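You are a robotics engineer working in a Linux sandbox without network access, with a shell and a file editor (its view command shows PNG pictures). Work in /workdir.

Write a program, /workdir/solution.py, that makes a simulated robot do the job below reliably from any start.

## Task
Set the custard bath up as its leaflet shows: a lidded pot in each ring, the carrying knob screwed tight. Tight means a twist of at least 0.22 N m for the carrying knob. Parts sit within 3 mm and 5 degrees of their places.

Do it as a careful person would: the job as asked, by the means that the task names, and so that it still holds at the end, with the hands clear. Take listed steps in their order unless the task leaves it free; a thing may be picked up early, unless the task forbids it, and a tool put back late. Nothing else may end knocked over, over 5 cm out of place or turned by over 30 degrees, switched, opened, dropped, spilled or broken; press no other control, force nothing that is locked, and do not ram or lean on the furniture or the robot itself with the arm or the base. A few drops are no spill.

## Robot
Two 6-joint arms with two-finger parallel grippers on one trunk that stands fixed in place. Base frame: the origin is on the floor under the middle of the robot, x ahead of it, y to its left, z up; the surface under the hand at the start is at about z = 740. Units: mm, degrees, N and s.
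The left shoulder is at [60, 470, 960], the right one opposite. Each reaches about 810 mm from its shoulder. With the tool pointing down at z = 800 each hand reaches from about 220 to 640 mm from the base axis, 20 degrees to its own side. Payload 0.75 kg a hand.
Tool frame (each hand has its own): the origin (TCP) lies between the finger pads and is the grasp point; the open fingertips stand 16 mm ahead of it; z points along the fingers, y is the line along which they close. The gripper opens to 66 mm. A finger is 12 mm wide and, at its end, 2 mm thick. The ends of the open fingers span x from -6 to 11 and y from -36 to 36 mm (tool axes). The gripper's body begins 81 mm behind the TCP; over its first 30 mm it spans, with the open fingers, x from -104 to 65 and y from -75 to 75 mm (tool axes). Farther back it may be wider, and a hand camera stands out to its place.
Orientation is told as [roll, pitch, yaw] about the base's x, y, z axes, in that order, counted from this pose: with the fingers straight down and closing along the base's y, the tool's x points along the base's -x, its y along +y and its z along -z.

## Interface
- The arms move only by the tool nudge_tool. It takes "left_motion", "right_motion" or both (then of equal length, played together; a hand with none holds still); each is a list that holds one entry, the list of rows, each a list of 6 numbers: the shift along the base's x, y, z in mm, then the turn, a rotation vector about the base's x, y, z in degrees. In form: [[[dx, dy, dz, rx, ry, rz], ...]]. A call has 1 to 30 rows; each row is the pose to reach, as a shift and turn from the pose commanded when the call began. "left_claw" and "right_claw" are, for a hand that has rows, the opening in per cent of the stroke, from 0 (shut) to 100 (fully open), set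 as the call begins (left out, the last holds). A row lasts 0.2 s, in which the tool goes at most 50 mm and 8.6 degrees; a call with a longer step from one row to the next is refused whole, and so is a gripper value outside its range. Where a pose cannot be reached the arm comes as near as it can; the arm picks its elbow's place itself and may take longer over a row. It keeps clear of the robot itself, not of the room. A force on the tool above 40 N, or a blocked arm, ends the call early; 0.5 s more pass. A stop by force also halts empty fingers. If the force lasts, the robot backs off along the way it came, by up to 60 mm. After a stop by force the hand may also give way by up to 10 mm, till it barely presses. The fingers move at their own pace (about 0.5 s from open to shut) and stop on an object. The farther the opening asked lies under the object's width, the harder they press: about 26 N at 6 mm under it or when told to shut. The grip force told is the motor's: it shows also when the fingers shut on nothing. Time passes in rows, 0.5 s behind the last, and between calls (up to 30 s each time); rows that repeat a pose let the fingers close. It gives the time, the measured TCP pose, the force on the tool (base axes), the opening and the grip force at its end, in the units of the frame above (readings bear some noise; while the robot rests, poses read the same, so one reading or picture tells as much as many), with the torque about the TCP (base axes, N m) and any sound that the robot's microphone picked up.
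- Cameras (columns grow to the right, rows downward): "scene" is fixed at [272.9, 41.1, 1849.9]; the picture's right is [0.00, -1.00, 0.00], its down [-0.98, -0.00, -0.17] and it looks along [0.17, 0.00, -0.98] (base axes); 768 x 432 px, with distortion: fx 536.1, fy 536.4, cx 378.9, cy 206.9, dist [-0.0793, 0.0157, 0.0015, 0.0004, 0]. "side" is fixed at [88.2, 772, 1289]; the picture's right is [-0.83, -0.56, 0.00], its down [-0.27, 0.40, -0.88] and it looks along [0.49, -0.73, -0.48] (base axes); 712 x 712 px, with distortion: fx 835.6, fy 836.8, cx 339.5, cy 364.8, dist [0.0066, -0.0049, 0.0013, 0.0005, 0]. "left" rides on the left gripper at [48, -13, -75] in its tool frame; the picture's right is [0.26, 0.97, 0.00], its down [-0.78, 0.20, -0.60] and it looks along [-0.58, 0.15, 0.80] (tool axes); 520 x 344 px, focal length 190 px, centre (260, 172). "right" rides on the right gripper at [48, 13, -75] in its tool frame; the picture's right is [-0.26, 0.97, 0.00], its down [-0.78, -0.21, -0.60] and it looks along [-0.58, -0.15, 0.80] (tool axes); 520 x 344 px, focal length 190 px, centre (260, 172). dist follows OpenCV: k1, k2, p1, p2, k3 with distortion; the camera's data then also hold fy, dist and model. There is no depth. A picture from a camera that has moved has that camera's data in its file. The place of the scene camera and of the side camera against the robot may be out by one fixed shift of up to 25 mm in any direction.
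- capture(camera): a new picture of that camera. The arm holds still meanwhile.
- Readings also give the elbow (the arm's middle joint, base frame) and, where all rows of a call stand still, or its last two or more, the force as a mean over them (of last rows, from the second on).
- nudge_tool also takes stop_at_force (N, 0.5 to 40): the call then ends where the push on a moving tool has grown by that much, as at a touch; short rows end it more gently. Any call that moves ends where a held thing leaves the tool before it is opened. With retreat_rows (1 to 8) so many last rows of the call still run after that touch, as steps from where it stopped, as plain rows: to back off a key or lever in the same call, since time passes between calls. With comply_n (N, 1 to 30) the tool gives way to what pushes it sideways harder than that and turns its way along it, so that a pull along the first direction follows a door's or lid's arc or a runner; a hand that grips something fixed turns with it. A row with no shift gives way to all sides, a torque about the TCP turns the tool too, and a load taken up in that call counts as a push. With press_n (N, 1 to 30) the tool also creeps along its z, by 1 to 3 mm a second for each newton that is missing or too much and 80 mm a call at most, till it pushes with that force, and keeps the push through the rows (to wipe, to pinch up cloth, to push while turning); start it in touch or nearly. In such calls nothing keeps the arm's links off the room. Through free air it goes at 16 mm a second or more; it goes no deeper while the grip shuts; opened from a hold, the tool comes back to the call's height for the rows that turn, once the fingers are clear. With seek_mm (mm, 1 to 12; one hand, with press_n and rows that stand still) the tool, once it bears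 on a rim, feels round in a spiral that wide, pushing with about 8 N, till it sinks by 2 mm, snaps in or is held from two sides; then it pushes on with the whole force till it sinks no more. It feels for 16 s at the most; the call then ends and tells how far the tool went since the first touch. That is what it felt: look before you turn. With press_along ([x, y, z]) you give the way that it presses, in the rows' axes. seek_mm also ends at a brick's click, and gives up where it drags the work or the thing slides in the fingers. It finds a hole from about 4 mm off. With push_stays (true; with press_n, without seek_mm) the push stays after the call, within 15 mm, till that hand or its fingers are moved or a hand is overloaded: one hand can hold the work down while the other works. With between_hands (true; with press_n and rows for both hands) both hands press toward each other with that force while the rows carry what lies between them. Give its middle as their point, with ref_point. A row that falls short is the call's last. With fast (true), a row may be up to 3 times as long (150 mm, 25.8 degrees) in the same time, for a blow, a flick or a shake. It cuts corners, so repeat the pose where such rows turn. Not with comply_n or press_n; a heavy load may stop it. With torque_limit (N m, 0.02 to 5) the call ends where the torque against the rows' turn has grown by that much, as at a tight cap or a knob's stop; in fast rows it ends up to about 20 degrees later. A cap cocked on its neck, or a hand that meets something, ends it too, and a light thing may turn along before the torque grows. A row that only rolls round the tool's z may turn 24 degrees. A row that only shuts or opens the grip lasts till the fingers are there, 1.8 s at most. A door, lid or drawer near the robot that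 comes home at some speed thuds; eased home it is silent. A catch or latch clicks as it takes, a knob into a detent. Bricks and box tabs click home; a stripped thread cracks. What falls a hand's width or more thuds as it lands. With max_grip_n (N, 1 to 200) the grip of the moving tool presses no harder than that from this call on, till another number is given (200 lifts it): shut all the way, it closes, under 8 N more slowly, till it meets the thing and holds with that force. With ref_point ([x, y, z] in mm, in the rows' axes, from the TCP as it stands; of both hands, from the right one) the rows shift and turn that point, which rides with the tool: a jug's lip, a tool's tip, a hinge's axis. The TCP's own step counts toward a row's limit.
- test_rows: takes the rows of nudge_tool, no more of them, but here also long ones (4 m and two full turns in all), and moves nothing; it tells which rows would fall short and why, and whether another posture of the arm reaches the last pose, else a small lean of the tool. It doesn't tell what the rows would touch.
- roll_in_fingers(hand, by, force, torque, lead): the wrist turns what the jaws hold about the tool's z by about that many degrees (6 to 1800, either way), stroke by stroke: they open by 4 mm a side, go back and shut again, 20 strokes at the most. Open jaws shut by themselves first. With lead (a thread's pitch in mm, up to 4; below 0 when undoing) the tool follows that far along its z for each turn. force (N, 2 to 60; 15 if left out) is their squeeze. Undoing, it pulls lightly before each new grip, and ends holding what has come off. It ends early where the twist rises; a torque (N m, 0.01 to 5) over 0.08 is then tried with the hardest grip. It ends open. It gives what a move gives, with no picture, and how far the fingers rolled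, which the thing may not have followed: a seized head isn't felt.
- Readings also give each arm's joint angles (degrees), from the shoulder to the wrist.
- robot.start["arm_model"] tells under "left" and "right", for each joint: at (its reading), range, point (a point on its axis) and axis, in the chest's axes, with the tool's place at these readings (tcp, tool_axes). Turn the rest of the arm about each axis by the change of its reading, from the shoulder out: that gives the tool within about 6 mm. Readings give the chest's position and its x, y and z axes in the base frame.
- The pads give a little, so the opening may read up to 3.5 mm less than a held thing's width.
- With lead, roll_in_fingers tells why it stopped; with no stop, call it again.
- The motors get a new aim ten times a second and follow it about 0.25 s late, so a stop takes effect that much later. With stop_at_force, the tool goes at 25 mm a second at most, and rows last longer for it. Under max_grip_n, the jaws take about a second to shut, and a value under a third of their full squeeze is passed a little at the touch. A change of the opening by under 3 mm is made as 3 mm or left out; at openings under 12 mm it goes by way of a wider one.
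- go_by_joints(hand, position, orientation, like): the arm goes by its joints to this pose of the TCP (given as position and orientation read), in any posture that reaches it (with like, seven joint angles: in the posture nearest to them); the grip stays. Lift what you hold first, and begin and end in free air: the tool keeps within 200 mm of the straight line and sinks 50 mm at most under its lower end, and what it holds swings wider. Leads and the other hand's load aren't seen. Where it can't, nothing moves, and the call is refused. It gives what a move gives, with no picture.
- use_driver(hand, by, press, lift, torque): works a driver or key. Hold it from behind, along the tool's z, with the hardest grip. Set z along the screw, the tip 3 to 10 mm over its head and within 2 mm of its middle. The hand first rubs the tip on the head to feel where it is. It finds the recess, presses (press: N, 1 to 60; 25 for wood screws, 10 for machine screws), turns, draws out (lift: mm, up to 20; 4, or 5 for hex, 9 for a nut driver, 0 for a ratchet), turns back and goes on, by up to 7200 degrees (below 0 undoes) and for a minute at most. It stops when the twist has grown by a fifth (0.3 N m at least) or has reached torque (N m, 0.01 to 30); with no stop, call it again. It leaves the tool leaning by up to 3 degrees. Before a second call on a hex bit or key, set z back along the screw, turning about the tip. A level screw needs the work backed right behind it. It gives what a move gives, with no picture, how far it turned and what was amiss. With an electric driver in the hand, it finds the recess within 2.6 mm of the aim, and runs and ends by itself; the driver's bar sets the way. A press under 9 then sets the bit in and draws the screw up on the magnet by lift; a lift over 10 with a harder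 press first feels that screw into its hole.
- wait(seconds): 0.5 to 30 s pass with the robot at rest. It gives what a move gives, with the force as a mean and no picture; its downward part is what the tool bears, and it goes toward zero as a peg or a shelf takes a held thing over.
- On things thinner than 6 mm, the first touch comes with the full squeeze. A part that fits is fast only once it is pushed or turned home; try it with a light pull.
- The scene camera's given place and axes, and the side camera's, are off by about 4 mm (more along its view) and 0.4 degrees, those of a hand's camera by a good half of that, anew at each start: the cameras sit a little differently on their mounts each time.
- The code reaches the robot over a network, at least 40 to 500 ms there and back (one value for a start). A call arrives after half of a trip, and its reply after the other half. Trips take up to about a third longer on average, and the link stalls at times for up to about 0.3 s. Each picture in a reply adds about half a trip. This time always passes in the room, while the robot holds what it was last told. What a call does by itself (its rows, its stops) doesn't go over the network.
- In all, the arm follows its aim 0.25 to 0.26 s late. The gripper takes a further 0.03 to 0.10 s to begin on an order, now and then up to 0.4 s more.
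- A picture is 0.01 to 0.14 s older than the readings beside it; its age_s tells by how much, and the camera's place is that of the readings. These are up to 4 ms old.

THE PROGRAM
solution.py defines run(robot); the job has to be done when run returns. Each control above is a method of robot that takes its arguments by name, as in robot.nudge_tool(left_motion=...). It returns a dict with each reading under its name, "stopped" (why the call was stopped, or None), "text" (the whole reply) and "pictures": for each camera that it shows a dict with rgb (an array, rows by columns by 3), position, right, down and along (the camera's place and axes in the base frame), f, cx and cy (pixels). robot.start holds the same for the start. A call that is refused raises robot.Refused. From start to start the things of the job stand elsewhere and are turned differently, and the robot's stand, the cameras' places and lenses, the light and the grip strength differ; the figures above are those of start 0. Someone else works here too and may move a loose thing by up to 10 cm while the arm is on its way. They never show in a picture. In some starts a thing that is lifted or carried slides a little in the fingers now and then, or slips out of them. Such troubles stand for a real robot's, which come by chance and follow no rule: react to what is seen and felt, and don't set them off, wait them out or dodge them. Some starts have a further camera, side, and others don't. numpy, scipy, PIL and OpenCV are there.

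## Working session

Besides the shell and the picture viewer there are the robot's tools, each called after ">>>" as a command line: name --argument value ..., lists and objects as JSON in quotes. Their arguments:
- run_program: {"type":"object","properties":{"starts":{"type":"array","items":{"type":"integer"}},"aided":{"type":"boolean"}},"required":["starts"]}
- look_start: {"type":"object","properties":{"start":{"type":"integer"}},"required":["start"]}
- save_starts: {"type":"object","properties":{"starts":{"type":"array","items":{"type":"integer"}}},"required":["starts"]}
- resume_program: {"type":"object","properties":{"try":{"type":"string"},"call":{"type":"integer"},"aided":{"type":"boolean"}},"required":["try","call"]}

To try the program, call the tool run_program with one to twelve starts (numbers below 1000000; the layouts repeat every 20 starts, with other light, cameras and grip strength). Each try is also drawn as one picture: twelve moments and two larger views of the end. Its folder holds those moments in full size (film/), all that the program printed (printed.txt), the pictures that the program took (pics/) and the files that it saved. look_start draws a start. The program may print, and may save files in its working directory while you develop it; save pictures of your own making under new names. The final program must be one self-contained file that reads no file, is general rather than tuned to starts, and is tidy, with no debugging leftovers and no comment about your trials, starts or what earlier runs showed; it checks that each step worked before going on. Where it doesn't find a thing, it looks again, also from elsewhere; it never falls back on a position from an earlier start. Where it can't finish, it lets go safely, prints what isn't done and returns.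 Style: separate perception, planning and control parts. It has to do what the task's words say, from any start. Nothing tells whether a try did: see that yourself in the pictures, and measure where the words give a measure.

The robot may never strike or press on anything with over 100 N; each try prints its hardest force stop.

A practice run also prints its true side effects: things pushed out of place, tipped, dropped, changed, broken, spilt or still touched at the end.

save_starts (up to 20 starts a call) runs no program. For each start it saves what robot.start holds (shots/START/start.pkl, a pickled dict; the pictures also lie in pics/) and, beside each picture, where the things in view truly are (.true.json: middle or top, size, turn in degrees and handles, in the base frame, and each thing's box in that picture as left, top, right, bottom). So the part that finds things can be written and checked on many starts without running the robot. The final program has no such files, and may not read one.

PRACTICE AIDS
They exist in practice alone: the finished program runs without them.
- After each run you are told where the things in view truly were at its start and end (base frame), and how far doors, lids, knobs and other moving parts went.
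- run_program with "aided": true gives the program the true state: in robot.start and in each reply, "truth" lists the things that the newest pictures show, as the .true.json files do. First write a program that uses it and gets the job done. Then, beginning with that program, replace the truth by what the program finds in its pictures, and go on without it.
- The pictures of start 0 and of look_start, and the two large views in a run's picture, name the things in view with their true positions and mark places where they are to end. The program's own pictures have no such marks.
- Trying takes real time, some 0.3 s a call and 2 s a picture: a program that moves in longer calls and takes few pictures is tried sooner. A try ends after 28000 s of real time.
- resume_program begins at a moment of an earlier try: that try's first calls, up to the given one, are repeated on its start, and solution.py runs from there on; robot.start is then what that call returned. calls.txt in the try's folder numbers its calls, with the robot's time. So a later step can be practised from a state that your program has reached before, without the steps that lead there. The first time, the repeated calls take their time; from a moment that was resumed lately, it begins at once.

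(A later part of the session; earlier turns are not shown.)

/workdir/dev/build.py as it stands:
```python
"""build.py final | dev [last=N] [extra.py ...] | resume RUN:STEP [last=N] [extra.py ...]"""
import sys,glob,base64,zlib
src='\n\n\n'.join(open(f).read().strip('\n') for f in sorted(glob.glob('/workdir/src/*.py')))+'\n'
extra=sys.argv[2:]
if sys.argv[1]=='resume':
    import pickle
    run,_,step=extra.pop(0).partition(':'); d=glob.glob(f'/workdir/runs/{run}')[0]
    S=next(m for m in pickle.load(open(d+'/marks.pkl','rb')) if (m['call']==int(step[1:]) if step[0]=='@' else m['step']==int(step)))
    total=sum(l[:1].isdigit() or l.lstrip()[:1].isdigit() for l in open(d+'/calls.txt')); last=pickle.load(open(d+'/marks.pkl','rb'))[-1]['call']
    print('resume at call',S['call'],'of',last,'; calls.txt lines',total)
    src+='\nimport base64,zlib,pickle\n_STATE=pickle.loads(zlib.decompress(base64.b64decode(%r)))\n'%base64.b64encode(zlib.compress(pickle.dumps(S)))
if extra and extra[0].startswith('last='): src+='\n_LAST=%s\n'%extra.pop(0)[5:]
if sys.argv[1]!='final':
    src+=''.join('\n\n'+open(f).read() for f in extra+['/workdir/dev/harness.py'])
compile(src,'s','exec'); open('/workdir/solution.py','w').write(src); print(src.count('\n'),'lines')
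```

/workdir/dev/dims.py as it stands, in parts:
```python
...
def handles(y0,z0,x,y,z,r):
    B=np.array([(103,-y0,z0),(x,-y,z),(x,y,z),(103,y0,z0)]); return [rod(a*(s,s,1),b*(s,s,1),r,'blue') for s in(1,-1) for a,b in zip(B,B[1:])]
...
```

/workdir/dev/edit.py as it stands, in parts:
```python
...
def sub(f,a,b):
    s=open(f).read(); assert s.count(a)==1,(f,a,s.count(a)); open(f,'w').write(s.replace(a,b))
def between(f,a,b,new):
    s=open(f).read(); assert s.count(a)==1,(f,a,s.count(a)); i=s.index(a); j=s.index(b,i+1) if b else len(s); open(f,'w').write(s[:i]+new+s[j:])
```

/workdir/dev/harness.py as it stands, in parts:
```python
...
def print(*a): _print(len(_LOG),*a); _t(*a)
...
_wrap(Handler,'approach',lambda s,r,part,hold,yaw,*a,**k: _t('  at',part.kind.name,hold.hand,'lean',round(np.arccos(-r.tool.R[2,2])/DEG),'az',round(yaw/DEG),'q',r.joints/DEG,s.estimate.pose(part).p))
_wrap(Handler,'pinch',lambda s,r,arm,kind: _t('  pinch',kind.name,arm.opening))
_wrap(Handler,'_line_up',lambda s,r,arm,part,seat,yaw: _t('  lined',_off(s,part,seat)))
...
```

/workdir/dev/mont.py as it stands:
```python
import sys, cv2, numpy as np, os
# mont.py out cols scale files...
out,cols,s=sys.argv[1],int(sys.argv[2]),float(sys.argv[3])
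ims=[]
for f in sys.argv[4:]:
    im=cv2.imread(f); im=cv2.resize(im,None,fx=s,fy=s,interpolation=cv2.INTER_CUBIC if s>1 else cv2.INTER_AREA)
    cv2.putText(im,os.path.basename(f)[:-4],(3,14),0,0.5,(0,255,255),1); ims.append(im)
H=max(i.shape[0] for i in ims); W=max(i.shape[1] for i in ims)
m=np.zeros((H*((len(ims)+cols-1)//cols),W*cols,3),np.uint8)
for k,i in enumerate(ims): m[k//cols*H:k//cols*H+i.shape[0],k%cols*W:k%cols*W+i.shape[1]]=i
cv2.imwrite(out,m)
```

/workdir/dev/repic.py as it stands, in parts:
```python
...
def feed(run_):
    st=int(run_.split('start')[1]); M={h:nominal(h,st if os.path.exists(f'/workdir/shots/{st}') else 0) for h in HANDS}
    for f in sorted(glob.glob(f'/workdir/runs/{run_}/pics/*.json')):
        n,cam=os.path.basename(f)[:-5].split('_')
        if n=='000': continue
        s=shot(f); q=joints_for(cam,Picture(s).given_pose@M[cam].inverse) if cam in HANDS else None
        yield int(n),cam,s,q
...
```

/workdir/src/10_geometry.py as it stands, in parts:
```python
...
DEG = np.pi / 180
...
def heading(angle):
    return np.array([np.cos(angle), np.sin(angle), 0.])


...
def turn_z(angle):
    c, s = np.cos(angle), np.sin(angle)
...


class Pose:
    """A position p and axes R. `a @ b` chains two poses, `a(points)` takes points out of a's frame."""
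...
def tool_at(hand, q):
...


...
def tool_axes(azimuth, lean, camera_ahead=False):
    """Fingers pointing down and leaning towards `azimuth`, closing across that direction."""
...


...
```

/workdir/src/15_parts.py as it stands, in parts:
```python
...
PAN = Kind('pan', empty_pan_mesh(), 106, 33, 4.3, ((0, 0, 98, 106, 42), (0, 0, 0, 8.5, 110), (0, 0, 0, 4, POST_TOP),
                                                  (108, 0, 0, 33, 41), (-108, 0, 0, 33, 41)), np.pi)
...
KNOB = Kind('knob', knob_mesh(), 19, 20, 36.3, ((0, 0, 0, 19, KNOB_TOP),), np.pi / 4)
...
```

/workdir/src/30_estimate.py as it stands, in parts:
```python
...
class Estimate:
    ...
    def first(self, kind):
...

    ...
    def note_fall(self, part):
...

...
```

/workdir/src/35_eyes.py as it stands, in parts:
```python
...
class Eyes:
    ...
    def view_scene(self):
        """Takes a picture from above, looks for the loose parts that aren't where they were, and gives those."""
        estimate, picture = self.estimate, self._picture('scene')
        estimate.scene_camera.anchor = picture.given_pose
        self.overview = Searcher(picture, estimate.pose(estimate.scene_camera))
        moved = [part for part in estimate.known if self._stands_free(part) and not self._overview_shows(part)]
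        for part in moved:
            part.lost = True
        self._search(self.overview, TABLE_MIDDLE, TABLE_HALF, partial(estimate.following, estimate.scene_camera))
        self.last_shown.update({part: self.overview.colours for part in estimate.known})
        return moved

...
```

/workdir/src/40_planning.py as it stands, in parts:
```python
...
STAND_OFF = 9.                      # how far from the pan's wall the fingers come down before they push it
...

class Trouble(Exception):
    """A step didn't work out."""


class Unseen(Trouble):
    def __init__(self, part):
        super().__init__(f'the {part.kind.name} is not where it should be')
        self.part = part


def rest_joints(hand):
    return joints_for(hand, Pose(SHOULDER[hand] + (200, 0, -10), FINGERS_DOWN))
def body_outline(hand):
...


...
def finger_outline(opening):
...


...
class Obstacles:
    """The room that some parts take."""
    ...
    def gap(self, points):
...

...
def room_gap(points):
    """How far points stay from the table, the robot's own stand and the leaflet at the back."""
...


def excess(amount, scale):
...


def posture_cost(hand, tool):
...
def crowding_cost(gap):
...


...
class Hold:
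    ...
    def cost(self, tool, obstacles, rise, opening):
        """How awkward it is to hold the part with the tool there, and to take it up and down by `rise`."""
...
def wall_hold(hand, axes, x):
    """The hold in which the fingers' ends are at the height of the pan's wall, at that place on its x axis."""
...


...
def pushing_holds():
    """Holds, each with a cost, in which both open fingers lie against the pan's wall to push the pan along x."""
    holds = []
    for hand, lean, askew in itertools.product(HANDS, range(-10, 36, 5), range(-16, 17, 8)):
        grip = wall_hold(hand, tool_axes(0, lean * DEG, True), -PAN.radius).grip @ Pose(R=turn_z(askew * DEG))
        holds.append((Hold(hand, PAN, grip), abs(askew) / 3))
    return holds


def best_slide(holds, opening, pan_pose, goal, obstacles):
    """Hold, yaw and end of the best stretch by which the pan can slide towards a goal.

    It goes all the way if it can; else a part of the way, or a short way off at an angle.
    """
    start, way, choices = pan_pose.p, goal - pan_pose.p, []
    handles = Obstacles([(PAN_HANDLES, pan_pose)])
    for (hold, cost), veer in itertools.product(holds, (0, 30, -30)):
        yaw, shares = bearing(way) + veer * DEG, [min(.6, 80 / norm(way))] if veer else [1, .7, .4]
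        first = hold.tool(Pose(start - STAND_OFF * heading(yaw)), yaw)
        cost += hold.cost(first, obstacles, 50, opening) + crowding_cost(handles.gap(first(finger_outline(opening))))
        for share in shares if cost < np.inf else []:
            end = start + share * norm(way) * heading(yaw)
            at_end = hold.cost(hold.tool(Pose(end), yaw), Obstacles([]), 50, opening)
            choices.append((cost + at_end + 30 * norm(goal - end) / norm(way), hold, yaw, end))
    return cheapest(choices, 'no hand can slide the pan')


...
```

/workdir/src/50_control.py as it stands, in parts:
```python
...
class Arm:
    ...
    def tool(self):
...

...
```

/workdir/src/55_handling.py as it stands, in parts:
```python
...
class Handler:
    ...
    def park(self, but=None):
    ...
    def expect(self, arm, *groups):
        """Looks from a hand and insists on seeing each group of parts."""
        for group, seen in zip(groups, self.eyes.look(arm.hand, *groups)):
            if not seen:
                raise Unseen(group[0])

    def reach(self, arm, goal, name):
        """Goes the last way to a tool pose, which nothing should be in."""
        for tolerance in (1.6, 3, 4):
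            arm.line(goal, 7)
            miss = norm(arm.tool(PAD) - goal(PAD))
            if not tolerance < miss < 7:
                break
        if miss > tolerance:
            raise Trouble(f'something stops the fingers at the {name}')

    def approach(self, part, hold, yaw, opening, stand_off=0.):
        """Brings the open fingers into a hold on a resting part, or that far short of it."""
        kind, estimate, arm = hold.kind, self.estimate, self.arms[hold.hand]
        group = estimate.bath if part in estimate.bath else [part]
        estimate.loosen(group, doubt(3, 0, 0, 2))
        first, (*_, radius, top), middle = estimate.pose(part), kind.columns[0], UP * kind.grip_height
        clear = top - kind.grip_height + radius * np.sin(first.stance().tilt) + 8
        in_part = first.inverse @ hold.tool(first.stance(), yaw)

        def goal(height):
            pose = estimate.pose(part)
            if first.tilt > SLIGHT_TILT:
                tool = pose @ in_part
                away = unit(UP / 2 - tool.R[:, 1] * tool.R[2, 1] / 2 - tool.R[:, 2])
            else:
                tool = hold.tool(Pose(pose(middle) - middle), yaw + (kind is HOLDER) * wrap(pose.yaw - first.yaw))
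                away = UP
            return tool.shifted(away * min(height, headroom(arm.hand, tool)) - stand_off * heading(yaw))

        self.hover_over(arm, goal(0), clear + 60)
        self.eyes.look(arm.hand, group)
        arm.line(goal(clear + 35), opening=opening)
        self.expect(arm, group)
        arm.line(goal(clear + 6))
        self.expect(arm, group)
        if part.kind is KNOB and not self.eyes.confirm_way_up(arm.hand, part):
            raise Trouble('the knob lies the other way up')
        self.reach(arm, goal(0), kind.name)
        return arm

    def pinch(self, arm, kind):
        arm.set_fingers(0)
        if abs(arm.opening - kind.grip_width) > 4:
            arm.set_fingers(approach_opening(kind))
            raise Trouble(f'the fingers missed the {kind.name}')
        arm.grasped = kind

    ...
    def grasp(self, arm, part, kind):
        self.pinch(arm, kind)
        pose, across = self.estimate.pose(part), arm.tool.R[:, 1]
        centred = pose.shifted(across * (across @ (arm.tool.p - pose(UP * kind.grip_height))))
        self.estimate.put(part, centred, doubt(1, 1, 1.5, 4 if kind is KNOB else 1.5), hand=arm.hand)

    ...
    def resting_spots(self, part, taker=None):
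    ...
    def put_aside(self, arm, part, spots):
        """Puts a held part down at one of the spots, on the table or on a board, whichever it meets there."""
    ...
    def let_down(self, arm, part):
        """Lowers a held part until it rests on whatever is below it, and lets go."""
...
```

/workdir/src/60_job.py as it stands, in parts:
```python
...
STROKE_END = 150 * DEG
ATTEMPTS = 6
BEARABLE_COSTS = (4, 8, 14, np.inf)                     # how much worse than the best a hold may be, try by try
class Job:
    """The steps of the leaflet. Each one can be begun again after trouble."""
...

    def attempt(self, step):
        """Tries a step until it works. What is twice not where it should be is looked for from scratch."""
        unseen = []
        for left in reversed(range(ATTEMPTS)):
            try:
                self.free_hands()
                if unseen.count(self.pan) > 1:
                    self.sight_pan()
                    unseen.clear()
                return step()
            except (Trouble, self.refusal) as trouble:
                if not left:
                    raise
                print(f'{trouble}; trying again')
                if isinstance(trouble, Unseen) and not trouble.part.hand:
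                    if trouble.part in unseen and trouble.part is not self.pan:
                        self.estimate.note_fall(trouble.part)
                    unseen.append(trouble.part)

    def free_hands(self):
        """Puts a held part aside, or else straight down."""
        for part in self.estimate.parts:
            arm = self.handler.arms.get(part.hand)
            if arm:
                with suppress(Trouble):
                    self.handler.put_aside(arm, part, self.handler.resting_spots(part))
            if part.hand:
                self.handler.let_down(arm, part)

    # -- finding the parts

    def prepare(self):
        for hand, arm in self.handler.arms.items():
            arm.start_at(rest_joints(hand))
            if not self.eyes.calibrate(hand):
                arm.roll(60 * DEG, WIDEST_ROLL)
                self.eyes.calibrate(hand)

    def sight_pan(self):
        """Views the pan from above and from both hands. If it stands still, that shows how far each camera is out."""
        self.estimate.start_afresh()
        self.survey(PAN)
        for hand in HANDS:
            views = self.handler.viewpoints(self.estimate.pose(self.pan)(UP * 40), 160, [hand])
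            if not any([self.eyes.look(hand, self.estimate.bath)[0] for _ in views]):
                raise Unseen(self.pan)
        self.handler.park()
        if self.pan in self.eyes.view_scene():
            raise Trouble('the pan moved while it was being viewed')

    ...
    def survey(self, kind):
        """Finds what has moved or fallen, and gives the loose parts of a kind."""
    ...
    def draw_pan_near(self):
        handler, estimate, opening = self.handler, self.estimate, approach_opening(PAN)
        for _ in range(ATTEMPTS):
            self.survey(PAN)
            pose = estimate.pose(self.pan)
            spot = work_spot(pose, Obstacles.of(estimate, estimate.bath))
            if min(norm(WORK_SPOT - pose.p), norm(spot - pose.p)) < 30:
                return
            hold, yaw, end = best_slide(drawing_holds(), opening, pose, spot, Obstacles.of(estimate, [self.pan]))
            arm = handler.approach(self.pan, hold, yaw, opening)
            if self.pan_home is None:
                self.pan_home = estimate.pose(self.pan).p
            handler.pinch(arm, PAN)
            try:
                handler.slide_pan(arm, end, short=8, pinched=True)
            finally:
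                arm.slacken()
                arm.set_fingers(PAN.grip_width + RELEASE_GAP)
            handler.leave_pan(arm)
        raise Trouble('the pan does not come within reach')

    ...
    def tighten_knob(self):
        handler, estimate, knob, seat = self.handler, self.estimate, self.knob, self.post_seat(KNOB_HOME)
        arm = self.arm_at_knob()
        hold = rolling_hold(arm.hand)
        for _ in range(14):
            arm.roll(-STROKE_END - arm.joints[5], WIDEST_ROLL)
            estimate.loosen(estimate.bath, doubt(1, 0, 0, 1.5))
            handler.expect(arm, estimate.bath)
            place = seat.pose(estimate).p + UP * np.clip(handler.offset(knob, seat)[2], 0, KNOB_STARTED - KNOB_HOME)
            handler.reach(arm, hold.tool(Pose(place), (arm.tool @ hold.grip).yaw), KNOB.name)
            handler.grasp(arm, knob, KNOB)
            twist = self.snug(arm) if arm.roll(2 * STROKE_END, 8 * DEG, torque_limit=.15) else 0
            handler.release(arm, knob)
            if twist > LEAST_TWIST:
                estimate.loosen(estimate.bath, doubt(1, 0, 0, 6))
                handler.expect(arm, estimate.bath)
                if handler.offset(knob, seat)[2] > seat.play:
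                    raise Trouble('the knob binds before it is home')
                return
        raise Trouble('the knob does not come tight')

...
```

```bash
cd /workdir && python dev/mont.py /tmp/m.png 3 1.2 runs/032_start72/pics/{588_right,590_right,592_right,601_right,603_right,605_right}.png && sed -n 40,141p src/50_control.py; cat runs/023_start26/printed.txt runs/026_start41/printed.txt
```

```text
        self.aim = reading_of(rig.readings, hand)
        self.friction, self.sag = FRICTION.copy(), np.zeros(6)
        self.grasped = None     # the kind of part that the fingers last shut on

    @property
    def joints(self):
        return self.estimate.joints[self.hand]

    @property
    def tool(self):
        return self.estimate.tool(self.hand)

    @property
    def opening(self):
        return self.estimate.openings[self.hand]

    @property
    def twist(self):
        """The torque, in N m, that resists a roll about the tool's z."""
        return -self.tool.R[:, 2] @ self.rig.readings[self.hand + '_ft_torque']

    def _lead(self, joints, sense=0):
        """The aim at which the joints come to these readings, if they arrive in this sense."""
        load = weight_torques(self.hand, joints)
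        lead = self.sag + LOAD_SAG * load + sense * (self.friction + LOAD_FRICTION * abs(load))
        return np.clip(joints + lead, JOINT_LOW, JOINT_HIGH)

    def start_at(self, joints):
        """Goes to a posture by an absolute order, after which the robot's own aim is known."""
        aim = tool_at(self.hand, joints)
        angles = Rotation.from_matrix(aim.R @ FINGERS_DOWN).as_euler('xyz', degrees=True)
        self.rig.call('go_by_joints', hand=self.hand, position=aim.p.tolist(), orientation=angles.tolist(),
                      like=np.insert(joints * READ_SIGNS[self.hand] / DEG, 2, 0).tolist())
        self.aim = aim

    def send(self, aims, opening=None, **options):
        """Runs through the aims; gives why the robot stopped early, or None."""
        rows = []
        for start, end in zip([self.aim] + aims, aims):
            only_rolls = norm(end.p - start.p) + norm(end.R[:, 2] - start.R[:, 2]) < 1e-6
            rows += poses_between(start, end, LONGEST_ROW, WIDEST_ROLL if only_rolls else WIDEST_ROW)
        if opening is not None:
            options[self.hand + '_claw'] = float(np.clip(100 * opening / FULL_OPENING, 0, 100))
        for first in range(0, len(rows), 20):
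            batch = rows[first:first + 20]
            motion = [(self.aim.step_to(pose) / np.repeat([1, DEG], 3)).tolist() for pose in batch]
            reply = self.rig.call('nudge_tool', **{self.hand + '_motion': [motion]}, **options)
            self.aim = batch[-1]
            if reply['stopped'] or 'out of reach' in reply['text']:
                self.start_at(self._lead(self.joints))
                return reply['stopped'] or 'out of reach'
        return None

    def follow(self, path, free=True, **options):
        """Moves through a path of joint readings and ends with slack joints, which then don't creep.

        A move through free air also improves the figures for sag and friction.
        """
        start, aims, sense = self.joints, [], np.zeros(6)
        for before, joints in zip([start] + path, path):
            sense = np.clip(sense + (joints - before) / (.05 * DEG), -1, 1)
            aims.append(self._lead(joints, sense))
        aims += [aims[-1], self._lead(path[-1])]
        stopped = self.send([tool_at(self.hand, joints) for joints in aims], **options)
        if free and not stopped:
            short = np.clip(path[-1] - self.joints, -.5 * DEG, .5 * DEG)
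            self.sag += .12 * short
            self.friction = np.maximum(self.friction + .07 * short * sense, 0)
        return stopped

    def through(self, poses, **options):
        """Moves the tool through true poses, one a row."""
        return self.follow([self.estimate.joints_to_reach(self.hand, pose) for pose in poses], **options)

    def line(self, goal, pace=12., **options):
        """Moves the tool straight to a true pose, by `pace` mm a row."""
        return self.through(poses_between(self.tool, goal, pace, 5 * DEG), **options)

    def swing(self, joints, pace=30.):
        """Turns all joints evenly to new readings."""
        count = int(np.max(abs(joints - self.joints) * JOINT_LEVERS) / pace) + 2
        return self.follow([self.joints + (joints - self.joints) * share for share in eased(count)])

    def haul(self, goal, strain):
        """Moves a load that drags. `strain` is how far the joints lag under it; gives the new lag."""
        path = [self.estimate.joints_to_reach(self.hand, pose) + strain
                for pose in poses_between(self.tool, goal, 6, 5 * DEG)]
        if self.follow(path, free=False):
            raise Trouble(f'the {self.hand} arm cannot take its load any farther')
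        return np.clip(path[-1] - self.joints, -12 * DEG, 12 * DEG)

    def roll(self, angle, pace, **options):
        """Turns the wrist's last joint alone, by `pace` a row."""
        count = int(abs(angle) / pace) + 1
        return self.send([self.aim @ Pose(R=turn_z(angle * (i + 1) / count)) for i in range(count)], **options)

    def slacken(self):
        """Stops pressing on whatever the tool touches."""
        self.send([tool_at(self.hand, self._lead(self.joints))] * 2)

    def set_fingers(self, opening):
        self.send([self.aim] * 4, opening)
201 the thread did not take the knob; trying again
291    ! ['stopped in row 9 (right hand): the torque grew by the amount asked; the commanded pose is now the measured one']
305   twist 0.425
591 pics 167 clock 1122 real s 1653 cpu 67
the thread did not take the knob; trying again
```

View /tmp/m.png

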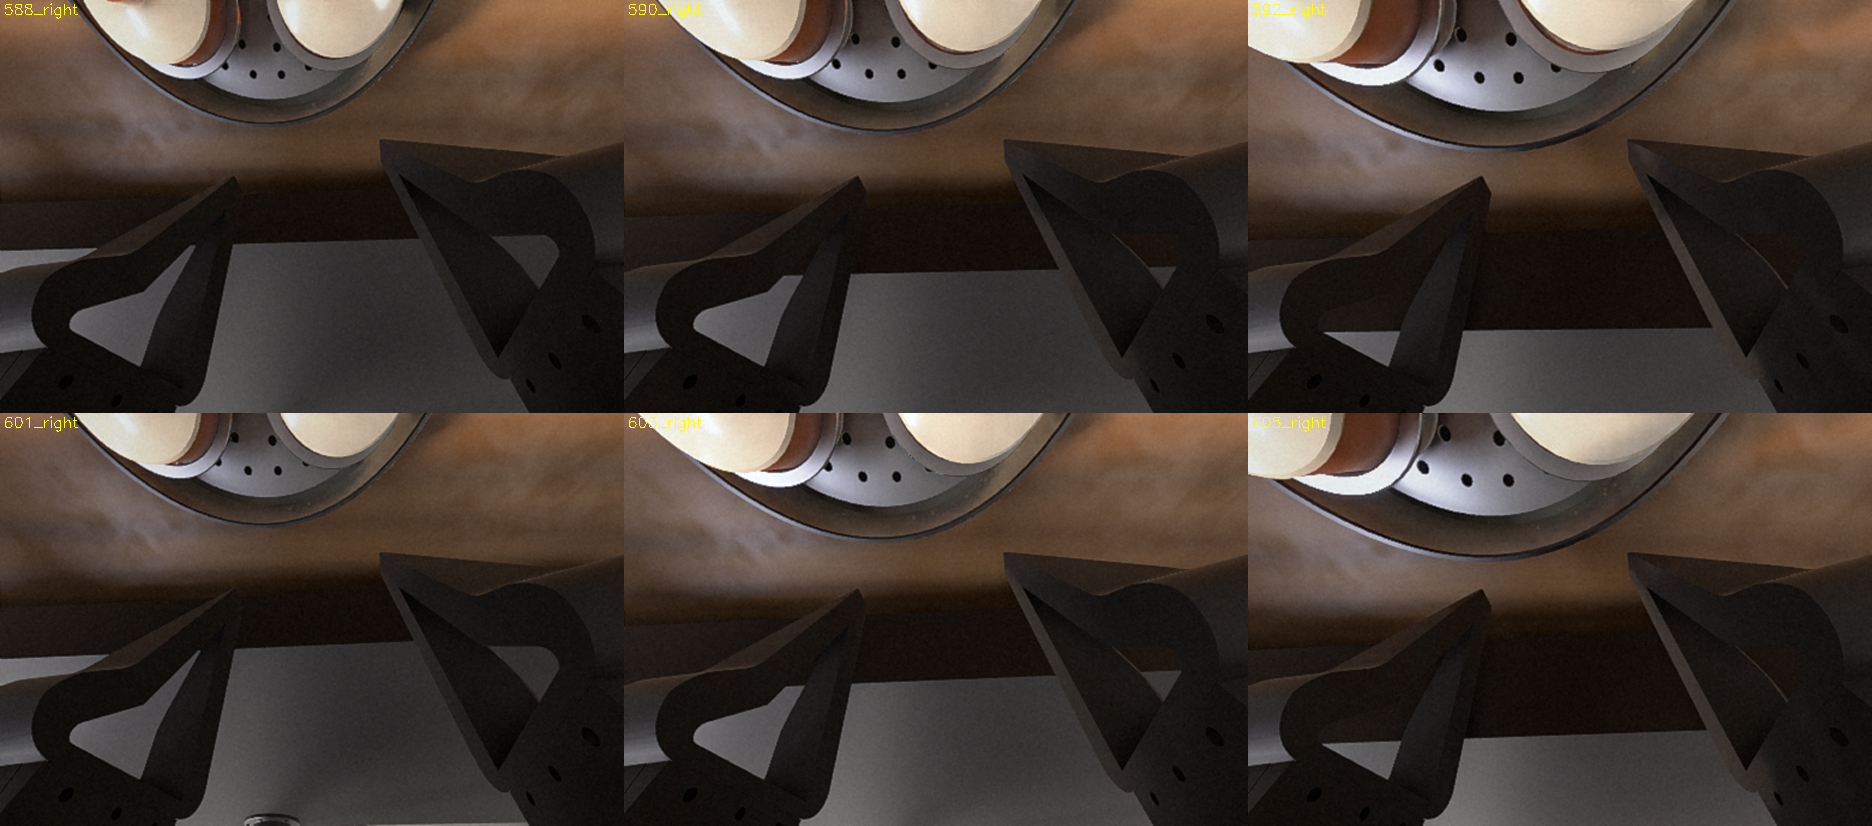

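```bash
cd /workdir/dev && cat > /tmp/t.py <<'E'
from repic import *
np.set_printoptions(precision=1,suppress=True,linewidth=200)
for r in ['032_start72','032_start73','032_start70','032_start69','032_start68','032_start67']:
    L=[(n,cam,q) for n,cam,s,q in feed(r)]
    print(r)
    k=[i for i,l in enumerate(L) if l[1]=='scene']
    idx=range(k[-3]+1,k[-2]+5) if r.endswith('72') else range(k[-2]+3,k[-2]+5)
    for i in idx:
        n,cam,q=L[i]
        if q is not None:
            T=tool_at(cam,q); print('  ',n,cam,T.p,'z',T.R[:,2]*100,'q',q/DEG,'body min x',T(body_outline(cam))[:,0].min().round(),'gap',room_gap(T(np.r_[body_outline(cam),finger_outline(66)])).round())
E
python -c "exec(open('/tmp/t.py').read())"; grep -h "out of reach" -r ../runs/0[12]*/printed.txt | cut -c1-230 | sed 's/^[0-9]* *//' | sort | uniq -c | sort -rn | head
```

```text
032_start72
   588 right [223.8 -86.9 860.3] z [ 11.1   1.3 -99.4] q [  69.6   19.3  104.    -7.1   54.  -119.7] body min x 88.0 gap 27.0
   590 right [222.  -86.  835.8] z [ 11.2   1.8 -99.4] q [  69.8   21.8  105.6   -7.5   49.7 -118.6] body min x 86.0 gap 17.0
   592 right [222.8 -84.9 807.3] z [ 10.9   1.8 -99.4] q [  69.7   25.4  106.3   -7.7   45.4 -118.3] body min x 87.0 gap 8.0
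   601 right [223.  -86.8 860.6] z [   2.5   -0.6 -100. ] q [  67.7   20.6  101.5   -1.7   57.6 -124.4] body min x 97.0 gap 26.0
   603 right [224.1 -86.5 835.8] z [   2.6   -0.8 -100. ] q [  67.6   23.4  102.6   -1.9   53.9 -124.4] body min x 98.0 gap 20.0
   605 right [222.6 -87.8 806.8] z [   2.2   -1.  -100. ] q [  67.6   26.6  103.9   -1.8   49.5 -124.4] body min x 97.0 gap 11.0
   609 right [266.3 -71.2 783.4] z [   0.7   -1.6 -100. ] q [  63.    34.5   94.8   -1.    51.3 -131. ] body min x 143.0 gap 27.0
032_start73
   577 right [224.1 -76.7 807.5] z [  7.4   0.1 -99.7] q [  69.2   27.3  102.6   -5.2   48.6 -112.7] body min x 93.0 gap 14.0
   581 right [261.9 -64.5 782.7] z [  5.2  -1.1 -99.9] q [  64.9   34.6   95.    -3.9   49.8 -119. ] body min x 133.0 gap 26.0
032_start70
   577 right [ 227.  -104.5  806.8] z [  5.5   2.  -99.8] q [  66.7   23.6  109.5   -3.5   44.7 -128. ] body min x 98.0 gap 11.0
   581 right [271.8 -90.4 783.5] z [  4.3   0.8 -99.9] q [  61.7   31.4  100.9   -2.7   46.2 -135.4] body min x 145.0 gap 27.0
032_start69
   584 right [221.8 -80.  804.6] z [  9.1   1.1 -99.6] q [  69.7   26.7  104.5   -6.5   46.6 -115.3] body min x 88.0 gap 10.0
   588 right [264.5 -67.6 780.8] z [  7.6  -0.6 -99.7] q [  64.9   34.2   96.3   -5.5   48.1 -122.2] body min x 133.0 gap 24.0
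032_start68
   569 right [ 239.6 -115.4  807. ] z [  4.2   5.8 -99.7] q [  63.5   22.2  112.    -1.    41.8 -132.8] body min x 112.0 gap 20.0
   573 right [283.  -91.2 782.7] z [  2.7   4.3 -99.9] q [  59.6   31.6  100.8   -0.1   44.7 -138.7] body min x 158.0 gap 26.0
032_start67
   584 right [229.9 -71.4 805. ] z [  4.9   1.5 -99.9] q [  68.    28.5  101.1   -3.    48.7 -121.3] body min x 101.0 gap 15.0
   588 right [271.4 -56.2 781.4] z [  3.5   0.1 -99.9] q [  63.7   36.3   91.9   -2.3   50.9 -127. ] body min x 145.0 gap 25.0
      3 ! ["right hand out of reach, approached as far as the arm can: row 3 (row 3: the arm would meet the robot's body; short by 8.0 mm and 0.0 degrees)"]
      3 ! ["right hand out of reach, approached as far as the arm can: row 3 (row 3: the arm would meet the robot's body; short by 7.0 mm and 0.0 degrees)"]
      2 ! ["right hand out of reach, approached as far as the arm can: row 2 (row 2: the arm would meet the robot's body; short by 16.0 mm and 2.0 degrees)"]
      2 ! ["right hand out of reach, approached as far as the arm can: row 1 (row 1: the arm would meet the robot's body; short by 3.0 mm and 0.0 degrees)"]
      1 ! ["right hand out of reach, approached as far as the arm can: row 8 (row 8: the arm would meet the robot's body; short by 5.0 mm and 0.0 degrees)"]
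      1 ! ["right hand out of reach, approached as far as the arm can: row 8 (row 8: the arm would meet the robot's body; short by 3.0 mm and 0.0 degrees)"]
      1 ! ["right hand out of reach, approached as far as the arm can: row 6 (row 6: the arm would meet the robot's body; short by 7.0 mm and 1.0 degrees)"]
      1 ! ["right hand out of reach, approached as far as the arm can: row 5 (row 5: the arm would meet the robot's body; short by 9.0 mm and 1.0 degrees)"]
      1 ! ["right hand out of reach, approached as far as the arm can: row 4 (row 4: the arm would meet the robot's body; short by 9.0 mm and 0.0 degrees)"]
      1 ! ["right hand out of reach, approached as far as the arm can: row 4 (row 4: the arm would meet the robot's body; short by 5.0 mm and 0.0 degrees)"]
```

```bash
cd /workdir && grep -c "robot's body" runs/0*/printed.txt | grep -v ":0"; ls runs | tail -50 | tr '\n' ' '; df -h . | tail -1
```

```text
runs/011_start0/printed.txt:4
runs/011_start5/printed.txt:5
runs/018_start10/printed.txt:2
runs/018_start15/printed.txt:4
runs/018_start16/printed.txt:6
runs/018_start19/printed.txt:1
runs/019_start0/printed.txt:1
runs/020_start12/printed.txt:1
runs/022_start10/printed.txt:3
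runs/022_start9/printed.txt:1
runs/029_start28/printed.txt:9
runs/029_start3/printed.txt:2
025_start26 026_start41 026_start42 026_start43 026_start44 026_start45 026_start46 026_start47 026_start49 026_start50 026_start51 027_start33 027_start42 027_start44 027_start50 028_start52 028_start53 028_start54 028_start55 028_start56 028_start57 028_start58 028_start59 028_start60 028_start62 029_start14 029_start28 029_start3 029_start46 029_start55 029_start59 030_start14 031_start28 031_start3 031_start42 031_start46 031_start55 031_start8 032_start61 032_start63 032_start64 032_start65 032_start66 032_start67 032_start68 032_start69 032_start70 032_start71 032_start72 032_start73 /dev/vda        252G   15G   67G  18% /
```

```bash
cd /workdir/dev && cat > /tmp/t.py <<'E'
from lib import *
np.set_printoptions(precision=1,suppress=True,linewidth=200)
for x in (315,325,335,345,355):
  for yaw in (90,70,110):
    pose=Pose((x,-55,740),turn_z(yaw*DEG))
    try: hold,y,end=best_slide(pushing_holds(),66,pose,np.array([520,0,740.]),Obstacles([]))
    except Trouble as t: print(x,yaw,t); continue
    T=hold.tool(Pose(pose.p-STAND_OFF*heading(y)),y)
    print(x,yaw,hold.hand,T.p,T.R[:,2]*100,'end',end,'gap',room_gap(T(np.r_[body_outline(hold.hand),finger_outline(66)])).round(1),'pan gap',Obstacles([(PAN,pose)]).gap(T(finger_outline(66))).round(1),'posture',round(posture_cost(hold.hand,T),2))
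for lean in range(-15,16,5):
    h=wall_hold('right',tool_axes(0,lean*DEG,True),-PAN.radius); y=18*DEG; T=h.tool(Pose(np.array([338,-55,740])-STAND_OFF*heading(y)),y)
    print(lean,room_gap(T(np.r_[body_outline('right'),finger_outline(66)])).round(1),round(h.cost(T,Obstacles([]),50,66),2))
E
python -c "exec(open('/tmp/t.py').read())"
```

```text
315 90 right [198.9 -55.5 782.4] [-17.4   0.3 -98.5] end [458.5 -16.5 740. ] gap 3.5 pan gap 1.4 posture 0.11
315 70 right [198.9 -55.5 782.4] [-17.4   0.3 -98.5] end [458.5 -16.5 740. ] gap 3.5 pan gap 1.4 posture 0.11
315 110 right [198.9 -55.5 782.4] [-17.4   0.3 -98.5] end [458.5 -16.5 740. ] gap 3.5 pan gap 1.4 posture 0.11
325 90 right [213.  -86.6 782.4] [-16.7  -4.7 -98.5] end [461.5 -16.5 740. ] gap 3.6 pan gap 2.6 posture 0.13
325 70 right [213.  -86.6 782.4] [-16.7  -4.7 -98.5] end [461.5 -16.5 740. ] gap 3.6 pan gap 2.6 posture 0.13
325 110 right [213.  -86.6 782.4] [-16.7  -4.7 -98.5] end [461.5 -16.5 740. ] gap 3.6 pan gap 2.6 posture 0.13
335 90 right [221.9 -88.6 782. ] [   0.    0. -100.] end [520.   0. 740.] gap 4.3 pan gap 4.4 posture 0.1
335 70 right [221.9 -88.6 782. ] [   0.    0. -100.] end [520.   0. 740.] gap 4.3 pan gap 4.4 posture 0.1
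335 110 right [221.9 -88.6 782. ] [   0.    0. -100.] end [520.   0. 740.] gap 4.3 pan gap 4.4 posture 0.1
345 90 right [232.4 -90.4 782. ] [   0.    0. -100.] end [520.   0. 740.] gap 14.1 pan gap 4.4 posture 0.11
345 70 right [232.4 -90.4 782. ] [   0.    0. -100.] end [520.   0. 740.] gap 14.1 pan gap 4.4 posture 0.11
345 110 right [232.4 -90.4 782. ] [   0.    0. -100.] end [520.   0. 740.] gap 14.1 pan gap 4.4 posture 0.11
355 90 right [242.3 -92.6 781.7] [  8.3   2.8 -99.6] end [520.   0. 740.] gap 19.4 pan gap 5.5 posture 0.11
355 70 right [242.3 -92.6 781.7] [  8.3   2.8 -99.6] end [520.   0. 740.] gap 19.4 pan gap 5.5 posture 0.11
355 110 right [242.3 -92.6 781.7] [  8.3   2.8 -99.6] end [520.   0. 740.] gap 19.4 pan gap 5.5 posture 0.11
-15 20.5 0.34
-10 15.9 0.13
-5 11.3 0.72
0 6.9 2.39
5 2.3 5.32
10 -1.3 inf
15 -5.1 inf
```

```bash
cd /workdir/dev && grep -n "SLIGHT_TILT =" ../src/*.py; grep -n "Unseen\|\.pinch(\|\.reach(" ../src/*.py; cat > /tmp/e.py <<'E'
from edit import *
sub('40_planning.py','''class Trouble(Exception):
    """A step didn't work out."""


class Unseen(Trouble):
    def __init__(self, part):
        super().__init__(f'the {part.kind.name} is not where it should be')
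        self.part = part
''','''class Trouble(Exception):
    """A step didn't work out."""


class Astray(Trouble):
    """A part isn't where or how it was thought to be."""

    def __init__(self, part, sign='the {} is not where it should be'):
        super().__init__(sign.format(part.kind.name))
        self.part = part
''')
sub('40_planning.py','''        cost += hold.cost(first, obstacles, 50, opening) + crowding_cost(handles.gap(first(finger_outline(opening))))
''','''        fingers = first(finger_outline(opening))
        cost += hold.cost(first, obstacles, 50, opening)
        cost += crowding_cost(handles.gap(fingers)) + excess(12 - room_gap(fingers), 1.2)
''')
sub('40_planning.py','range(-10, 36, 5), range(-16, 17, 8)','range(-15, 36, 5), range(-16, 17, 8)')
sub('55_handling.py','raise Unseen(group[0])','raise Astray(group[0])')
sub('55_handling.py','''    def reach(self, arm, goal, name):
        """Goes the last way to a tool pose, which nothing should be in."""''','''    def reach(self, arm, goal, part):
        """Goes the last way to a tool pose at a part, which nothing should be in."""''')
sub('55_handling.py',"raise Trouble(f'something stops the fingers at the {name}')","raise Astray(part, 'something stops the fingers at the {}')")
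sub('55_handling.py',"self.reach(arm, goal(0), kind.name)","self.reach(arm, goal(0), part)")
sub('55_handling.py',"def pinch(self, arm, kind):","def pinch(self, arm, part, kind):")
sub('55_handling.py',"raise Trouble(f'the fingers missed the {kind.name}')","raise Astray(part, 'the fingers missed the {}')")
sub('55_handling.py',"self.pinch(arm, kind)","self.pinch(arm, part, kind)")
sub('60_job.py',"handler.pinch(arm, PAN)","handler.pinch(arm, self.pan, PAN)")
sub('60_job.py',"raise Unseen(self.pan)","raise Astray(self.pan)")
sub('60_job.py',".yaw), KNOB.name)",".yaw), knob)")
between('60_job.py','    def attempt(self, step):','    # -- finding the parts','''    def attempt(self, step):
        """Tries a step until it works. What has twice gone astray is looked for from scratch."""
        strays = []
        for left in reversed(range(ATTEMPTS)):
            try:
                self.free_hands()
                if strays.count(self.pan) > 1:
                    self.sight_pan()
                    strays.clear()
                return step()
            except (Trouble, self.refusal) as trouble:
                if not left:
                    raise
                print(f'{trouble}; trying again')
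                if isinstance(trouble, Astray) and not trouble.part.hand:
                    part = self.pan if trouble.part.fitted else trouble.part
                    if part in strays and part is not self.pan:
                        self.estimate.note_fall(part)
                    strays.append(part)

    def free_hands(self):
        """Puts a held part aside, or else straight down. The knob may have been held askew, so it counts as fallen."""
        for part in self.estimate.parts:
            arm = self.handler.arms.get(part.hand)
            if arm:
                with suppress(Trouble):
                    self.handler.put_aside(arm, part, self.handler.resting_spots(part))
                if part.hand:
                    self.handler.let_down(arm, part)
                if part is self.knob:
                    self.estimate.note_fall(part)

''')
sub('35_eyes.py','''        """Takes a picture from above, looks for the loose parts that aren't where they were, and gives those."""
''','''        """Takes a picture from above, looks for the loose parts that aren't where they were, and gives those.

        A knob that has moved counts as fallen, since it looks much the same from here whether it stands or lies.
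        """
''')
sub('35_eyes.py',"            part.lost = True\n","            part.lost, part.fallen = True, part.kind is KNOB\n")
sub('60_job.py','ATTEMPTS = 6','ATTEMPTS = 8')
E
cat edit.py; python -c "exec(open('/tmp/e.py').read())"; sed -n 38,78p ../src/60_job.py; sed -i "s/_wrap(Handler,'pinch',lambda s,r,arm,kind/_wrap(Handler,'pinch',lambda s,r,arm,part,kind/" harness.py; sed -i 's/Unseen/Astray/' x_*.py; grep -n "pinch(" x_*.py; cat x_drop.py
```

```text
../src/10_geometry.py:19:SLIGHT_TILT = 5 * DEG
../src/40_planning.py:33:class Unseen(Trouble):
../src/55_handling.py:65:                raise Unseen(group[0])
../src/55_handling.py:104:        self.reach(arm, goal(0), kind.name)
../src/55_handling.py:117:        self.pinch(arm, kind)
../src/60_job.py:55:                if isinstance(trouble, Unseen) and not trouble.part.hand:
../src/60_job.py:86:                raise Unseen(self.pan)
../src/60_job.py:144:            handler.pinch(arm, PAN)
../src/60_job.py:286:            handler.reach(arm, hold.tool(Pose(place), (arm.tool @ hold.grip).yaw), KNOB.name)
import os; os.chdir('/workdir/src')
def sub(f,a,b):
    s=open(f).read(); assert s.count(a)==1,(f,a,s.count(a)); open(f,'w').write(s.replace(a,b))
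def between(f,a,b,new):
    s=open(f).read(); assert s.count(a)==1,(f,a,s.count(a)); i=s.index(a); j=s.index(b,i+1) if b else len(s); open(f,'w').write(s[:i]+new+s[j:])
        yield 'slide the pan back to where it stood', self.push_pan_back
        yield 'take the hands clear', self.handler.park

    def attempt(self, step):
        """Tries a step until it works. What has twice gone astray is looked for from scratch."""
        strays = []
        for left in reversed(range(ATTEMPTS)):
            try:
                self.free_hands()
                if strays.count(self.pan) > 1:
                    self.sight_pan()
                    strays.clear()
                return step()
            except (Trouble, self.refusal) as trouble:
                if not left:
                    raise
                print(f'{trouble}; trying again')
                if isinstance(trouble, Astray) and not trouble.part.hand:
                    part = self.pan if trouble.part.fitted else trouble.part
                    if part in strays and part is not self.pan:
                        self.estimate.note_fall(part)
                    strays.append(part)

    def free_hands(self):
        """Puts a held part aside, or else straight down. The knob may have been held askew, so it counts as fallen."""
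        for part in self.estimate.parts:
            arm = self.handler.arms.get(part.hand)
            if arm:
                with suppress(Trouble):
                    self.handler.put_aside(arm, part, self.handler.resting_spots(part))
                if part.hand:
                    self.handler.let_down(arm, part)
                if part is self.knob:
                    self.estimate.note_fall(part)

    # -- finding the parts

    def prepare(self):
        for hand, arm in self.handler.arms.items():
            arm.start_at(rest_joints(hand))
            if not self.eyes.calibrate(hand):
# practice fixture: lets go of some parts on their way, so that the recovery code gets exercised
_bring=Handler.bring; _DONE=set(); _RS=[]
def _b(self,arm,part,seat):
    if not _RS: _RS.append(np.random.RandomState(int(abs(self.estimate.pose(part).p[0])*1000)))
    rs,k=_RS[0],part.kind
    if k.name in _DONE or rs.rand()>{'pot':.35,'lid':.5}.get(k.name,.4): return _bring(self,arm,part,seat)
    if k is not LID or rs.rand()<.5: _DONE.add(k.name)
    through=arm.through; share=rs.uniform(.1,1)
    def cut(path,**o):
        del arm.through
        through(path[:int(len(path)*share)+1]); p=self.estimate.pose(part).p
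        arm.set_fingers(min(k.grip_width+12,66)); arm.set_fingers(0)
        print('FIXTURE let go',k.name,round(share,2),p.round(),'from pan',(p-self.estimate.pose(self.estimate.parts[0]).p).round()); return 'left'
    arm.through=cut
    try: return _bring(self,arm,part,seat)
    finally: arm.__dict__.pop('through',None)
Handler.bring=_b
```

```bash
cd /workdir && grep -n "Astray\|Unseen\|ATTEMPTS =" src/*.py && cat > dev/x_knobfall.py <<'E'
# practice fixture: has the standing knob made out from close views
_dp=Job.draw_pan_near
def _d(self):
    E=self.estimate; a=E.pose(self.knob); E.note_fall(self.knob); self.survey(KNOB); b=E.pose(self.knob)
    print('knob',a.p.round(),'->',b.p.round(),'tilt %.1f'%(b.tilt/DEG),'lost',self.knob.lost)
    self.handler.park(); print('moved',[p.kind.name for p in self.eyes.view_scene()])
Job.draw_pan_near=_d
E
python dev/build.py dev last=2 dev/x_knobfall.py
```

```text
src/40_planning.py:33:class Astray(Trouble):
src/55_handling.py:65:                raise Astray(group[0])
src/55_handling.py:75:            raise Astray(part, 'something stops the fingers at the {}')
src/55_handling.py:111:            raise Astray(part, 'the fingers missed the {}')
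src/60_job.py:10:ATTEMPTS = 8
src/60_job.py:55:                if isinstance(trouble, Astray) and not trouble.part.hand:
src/60_job.py:89:                raise Astray(self.pan)
2445 lines
```

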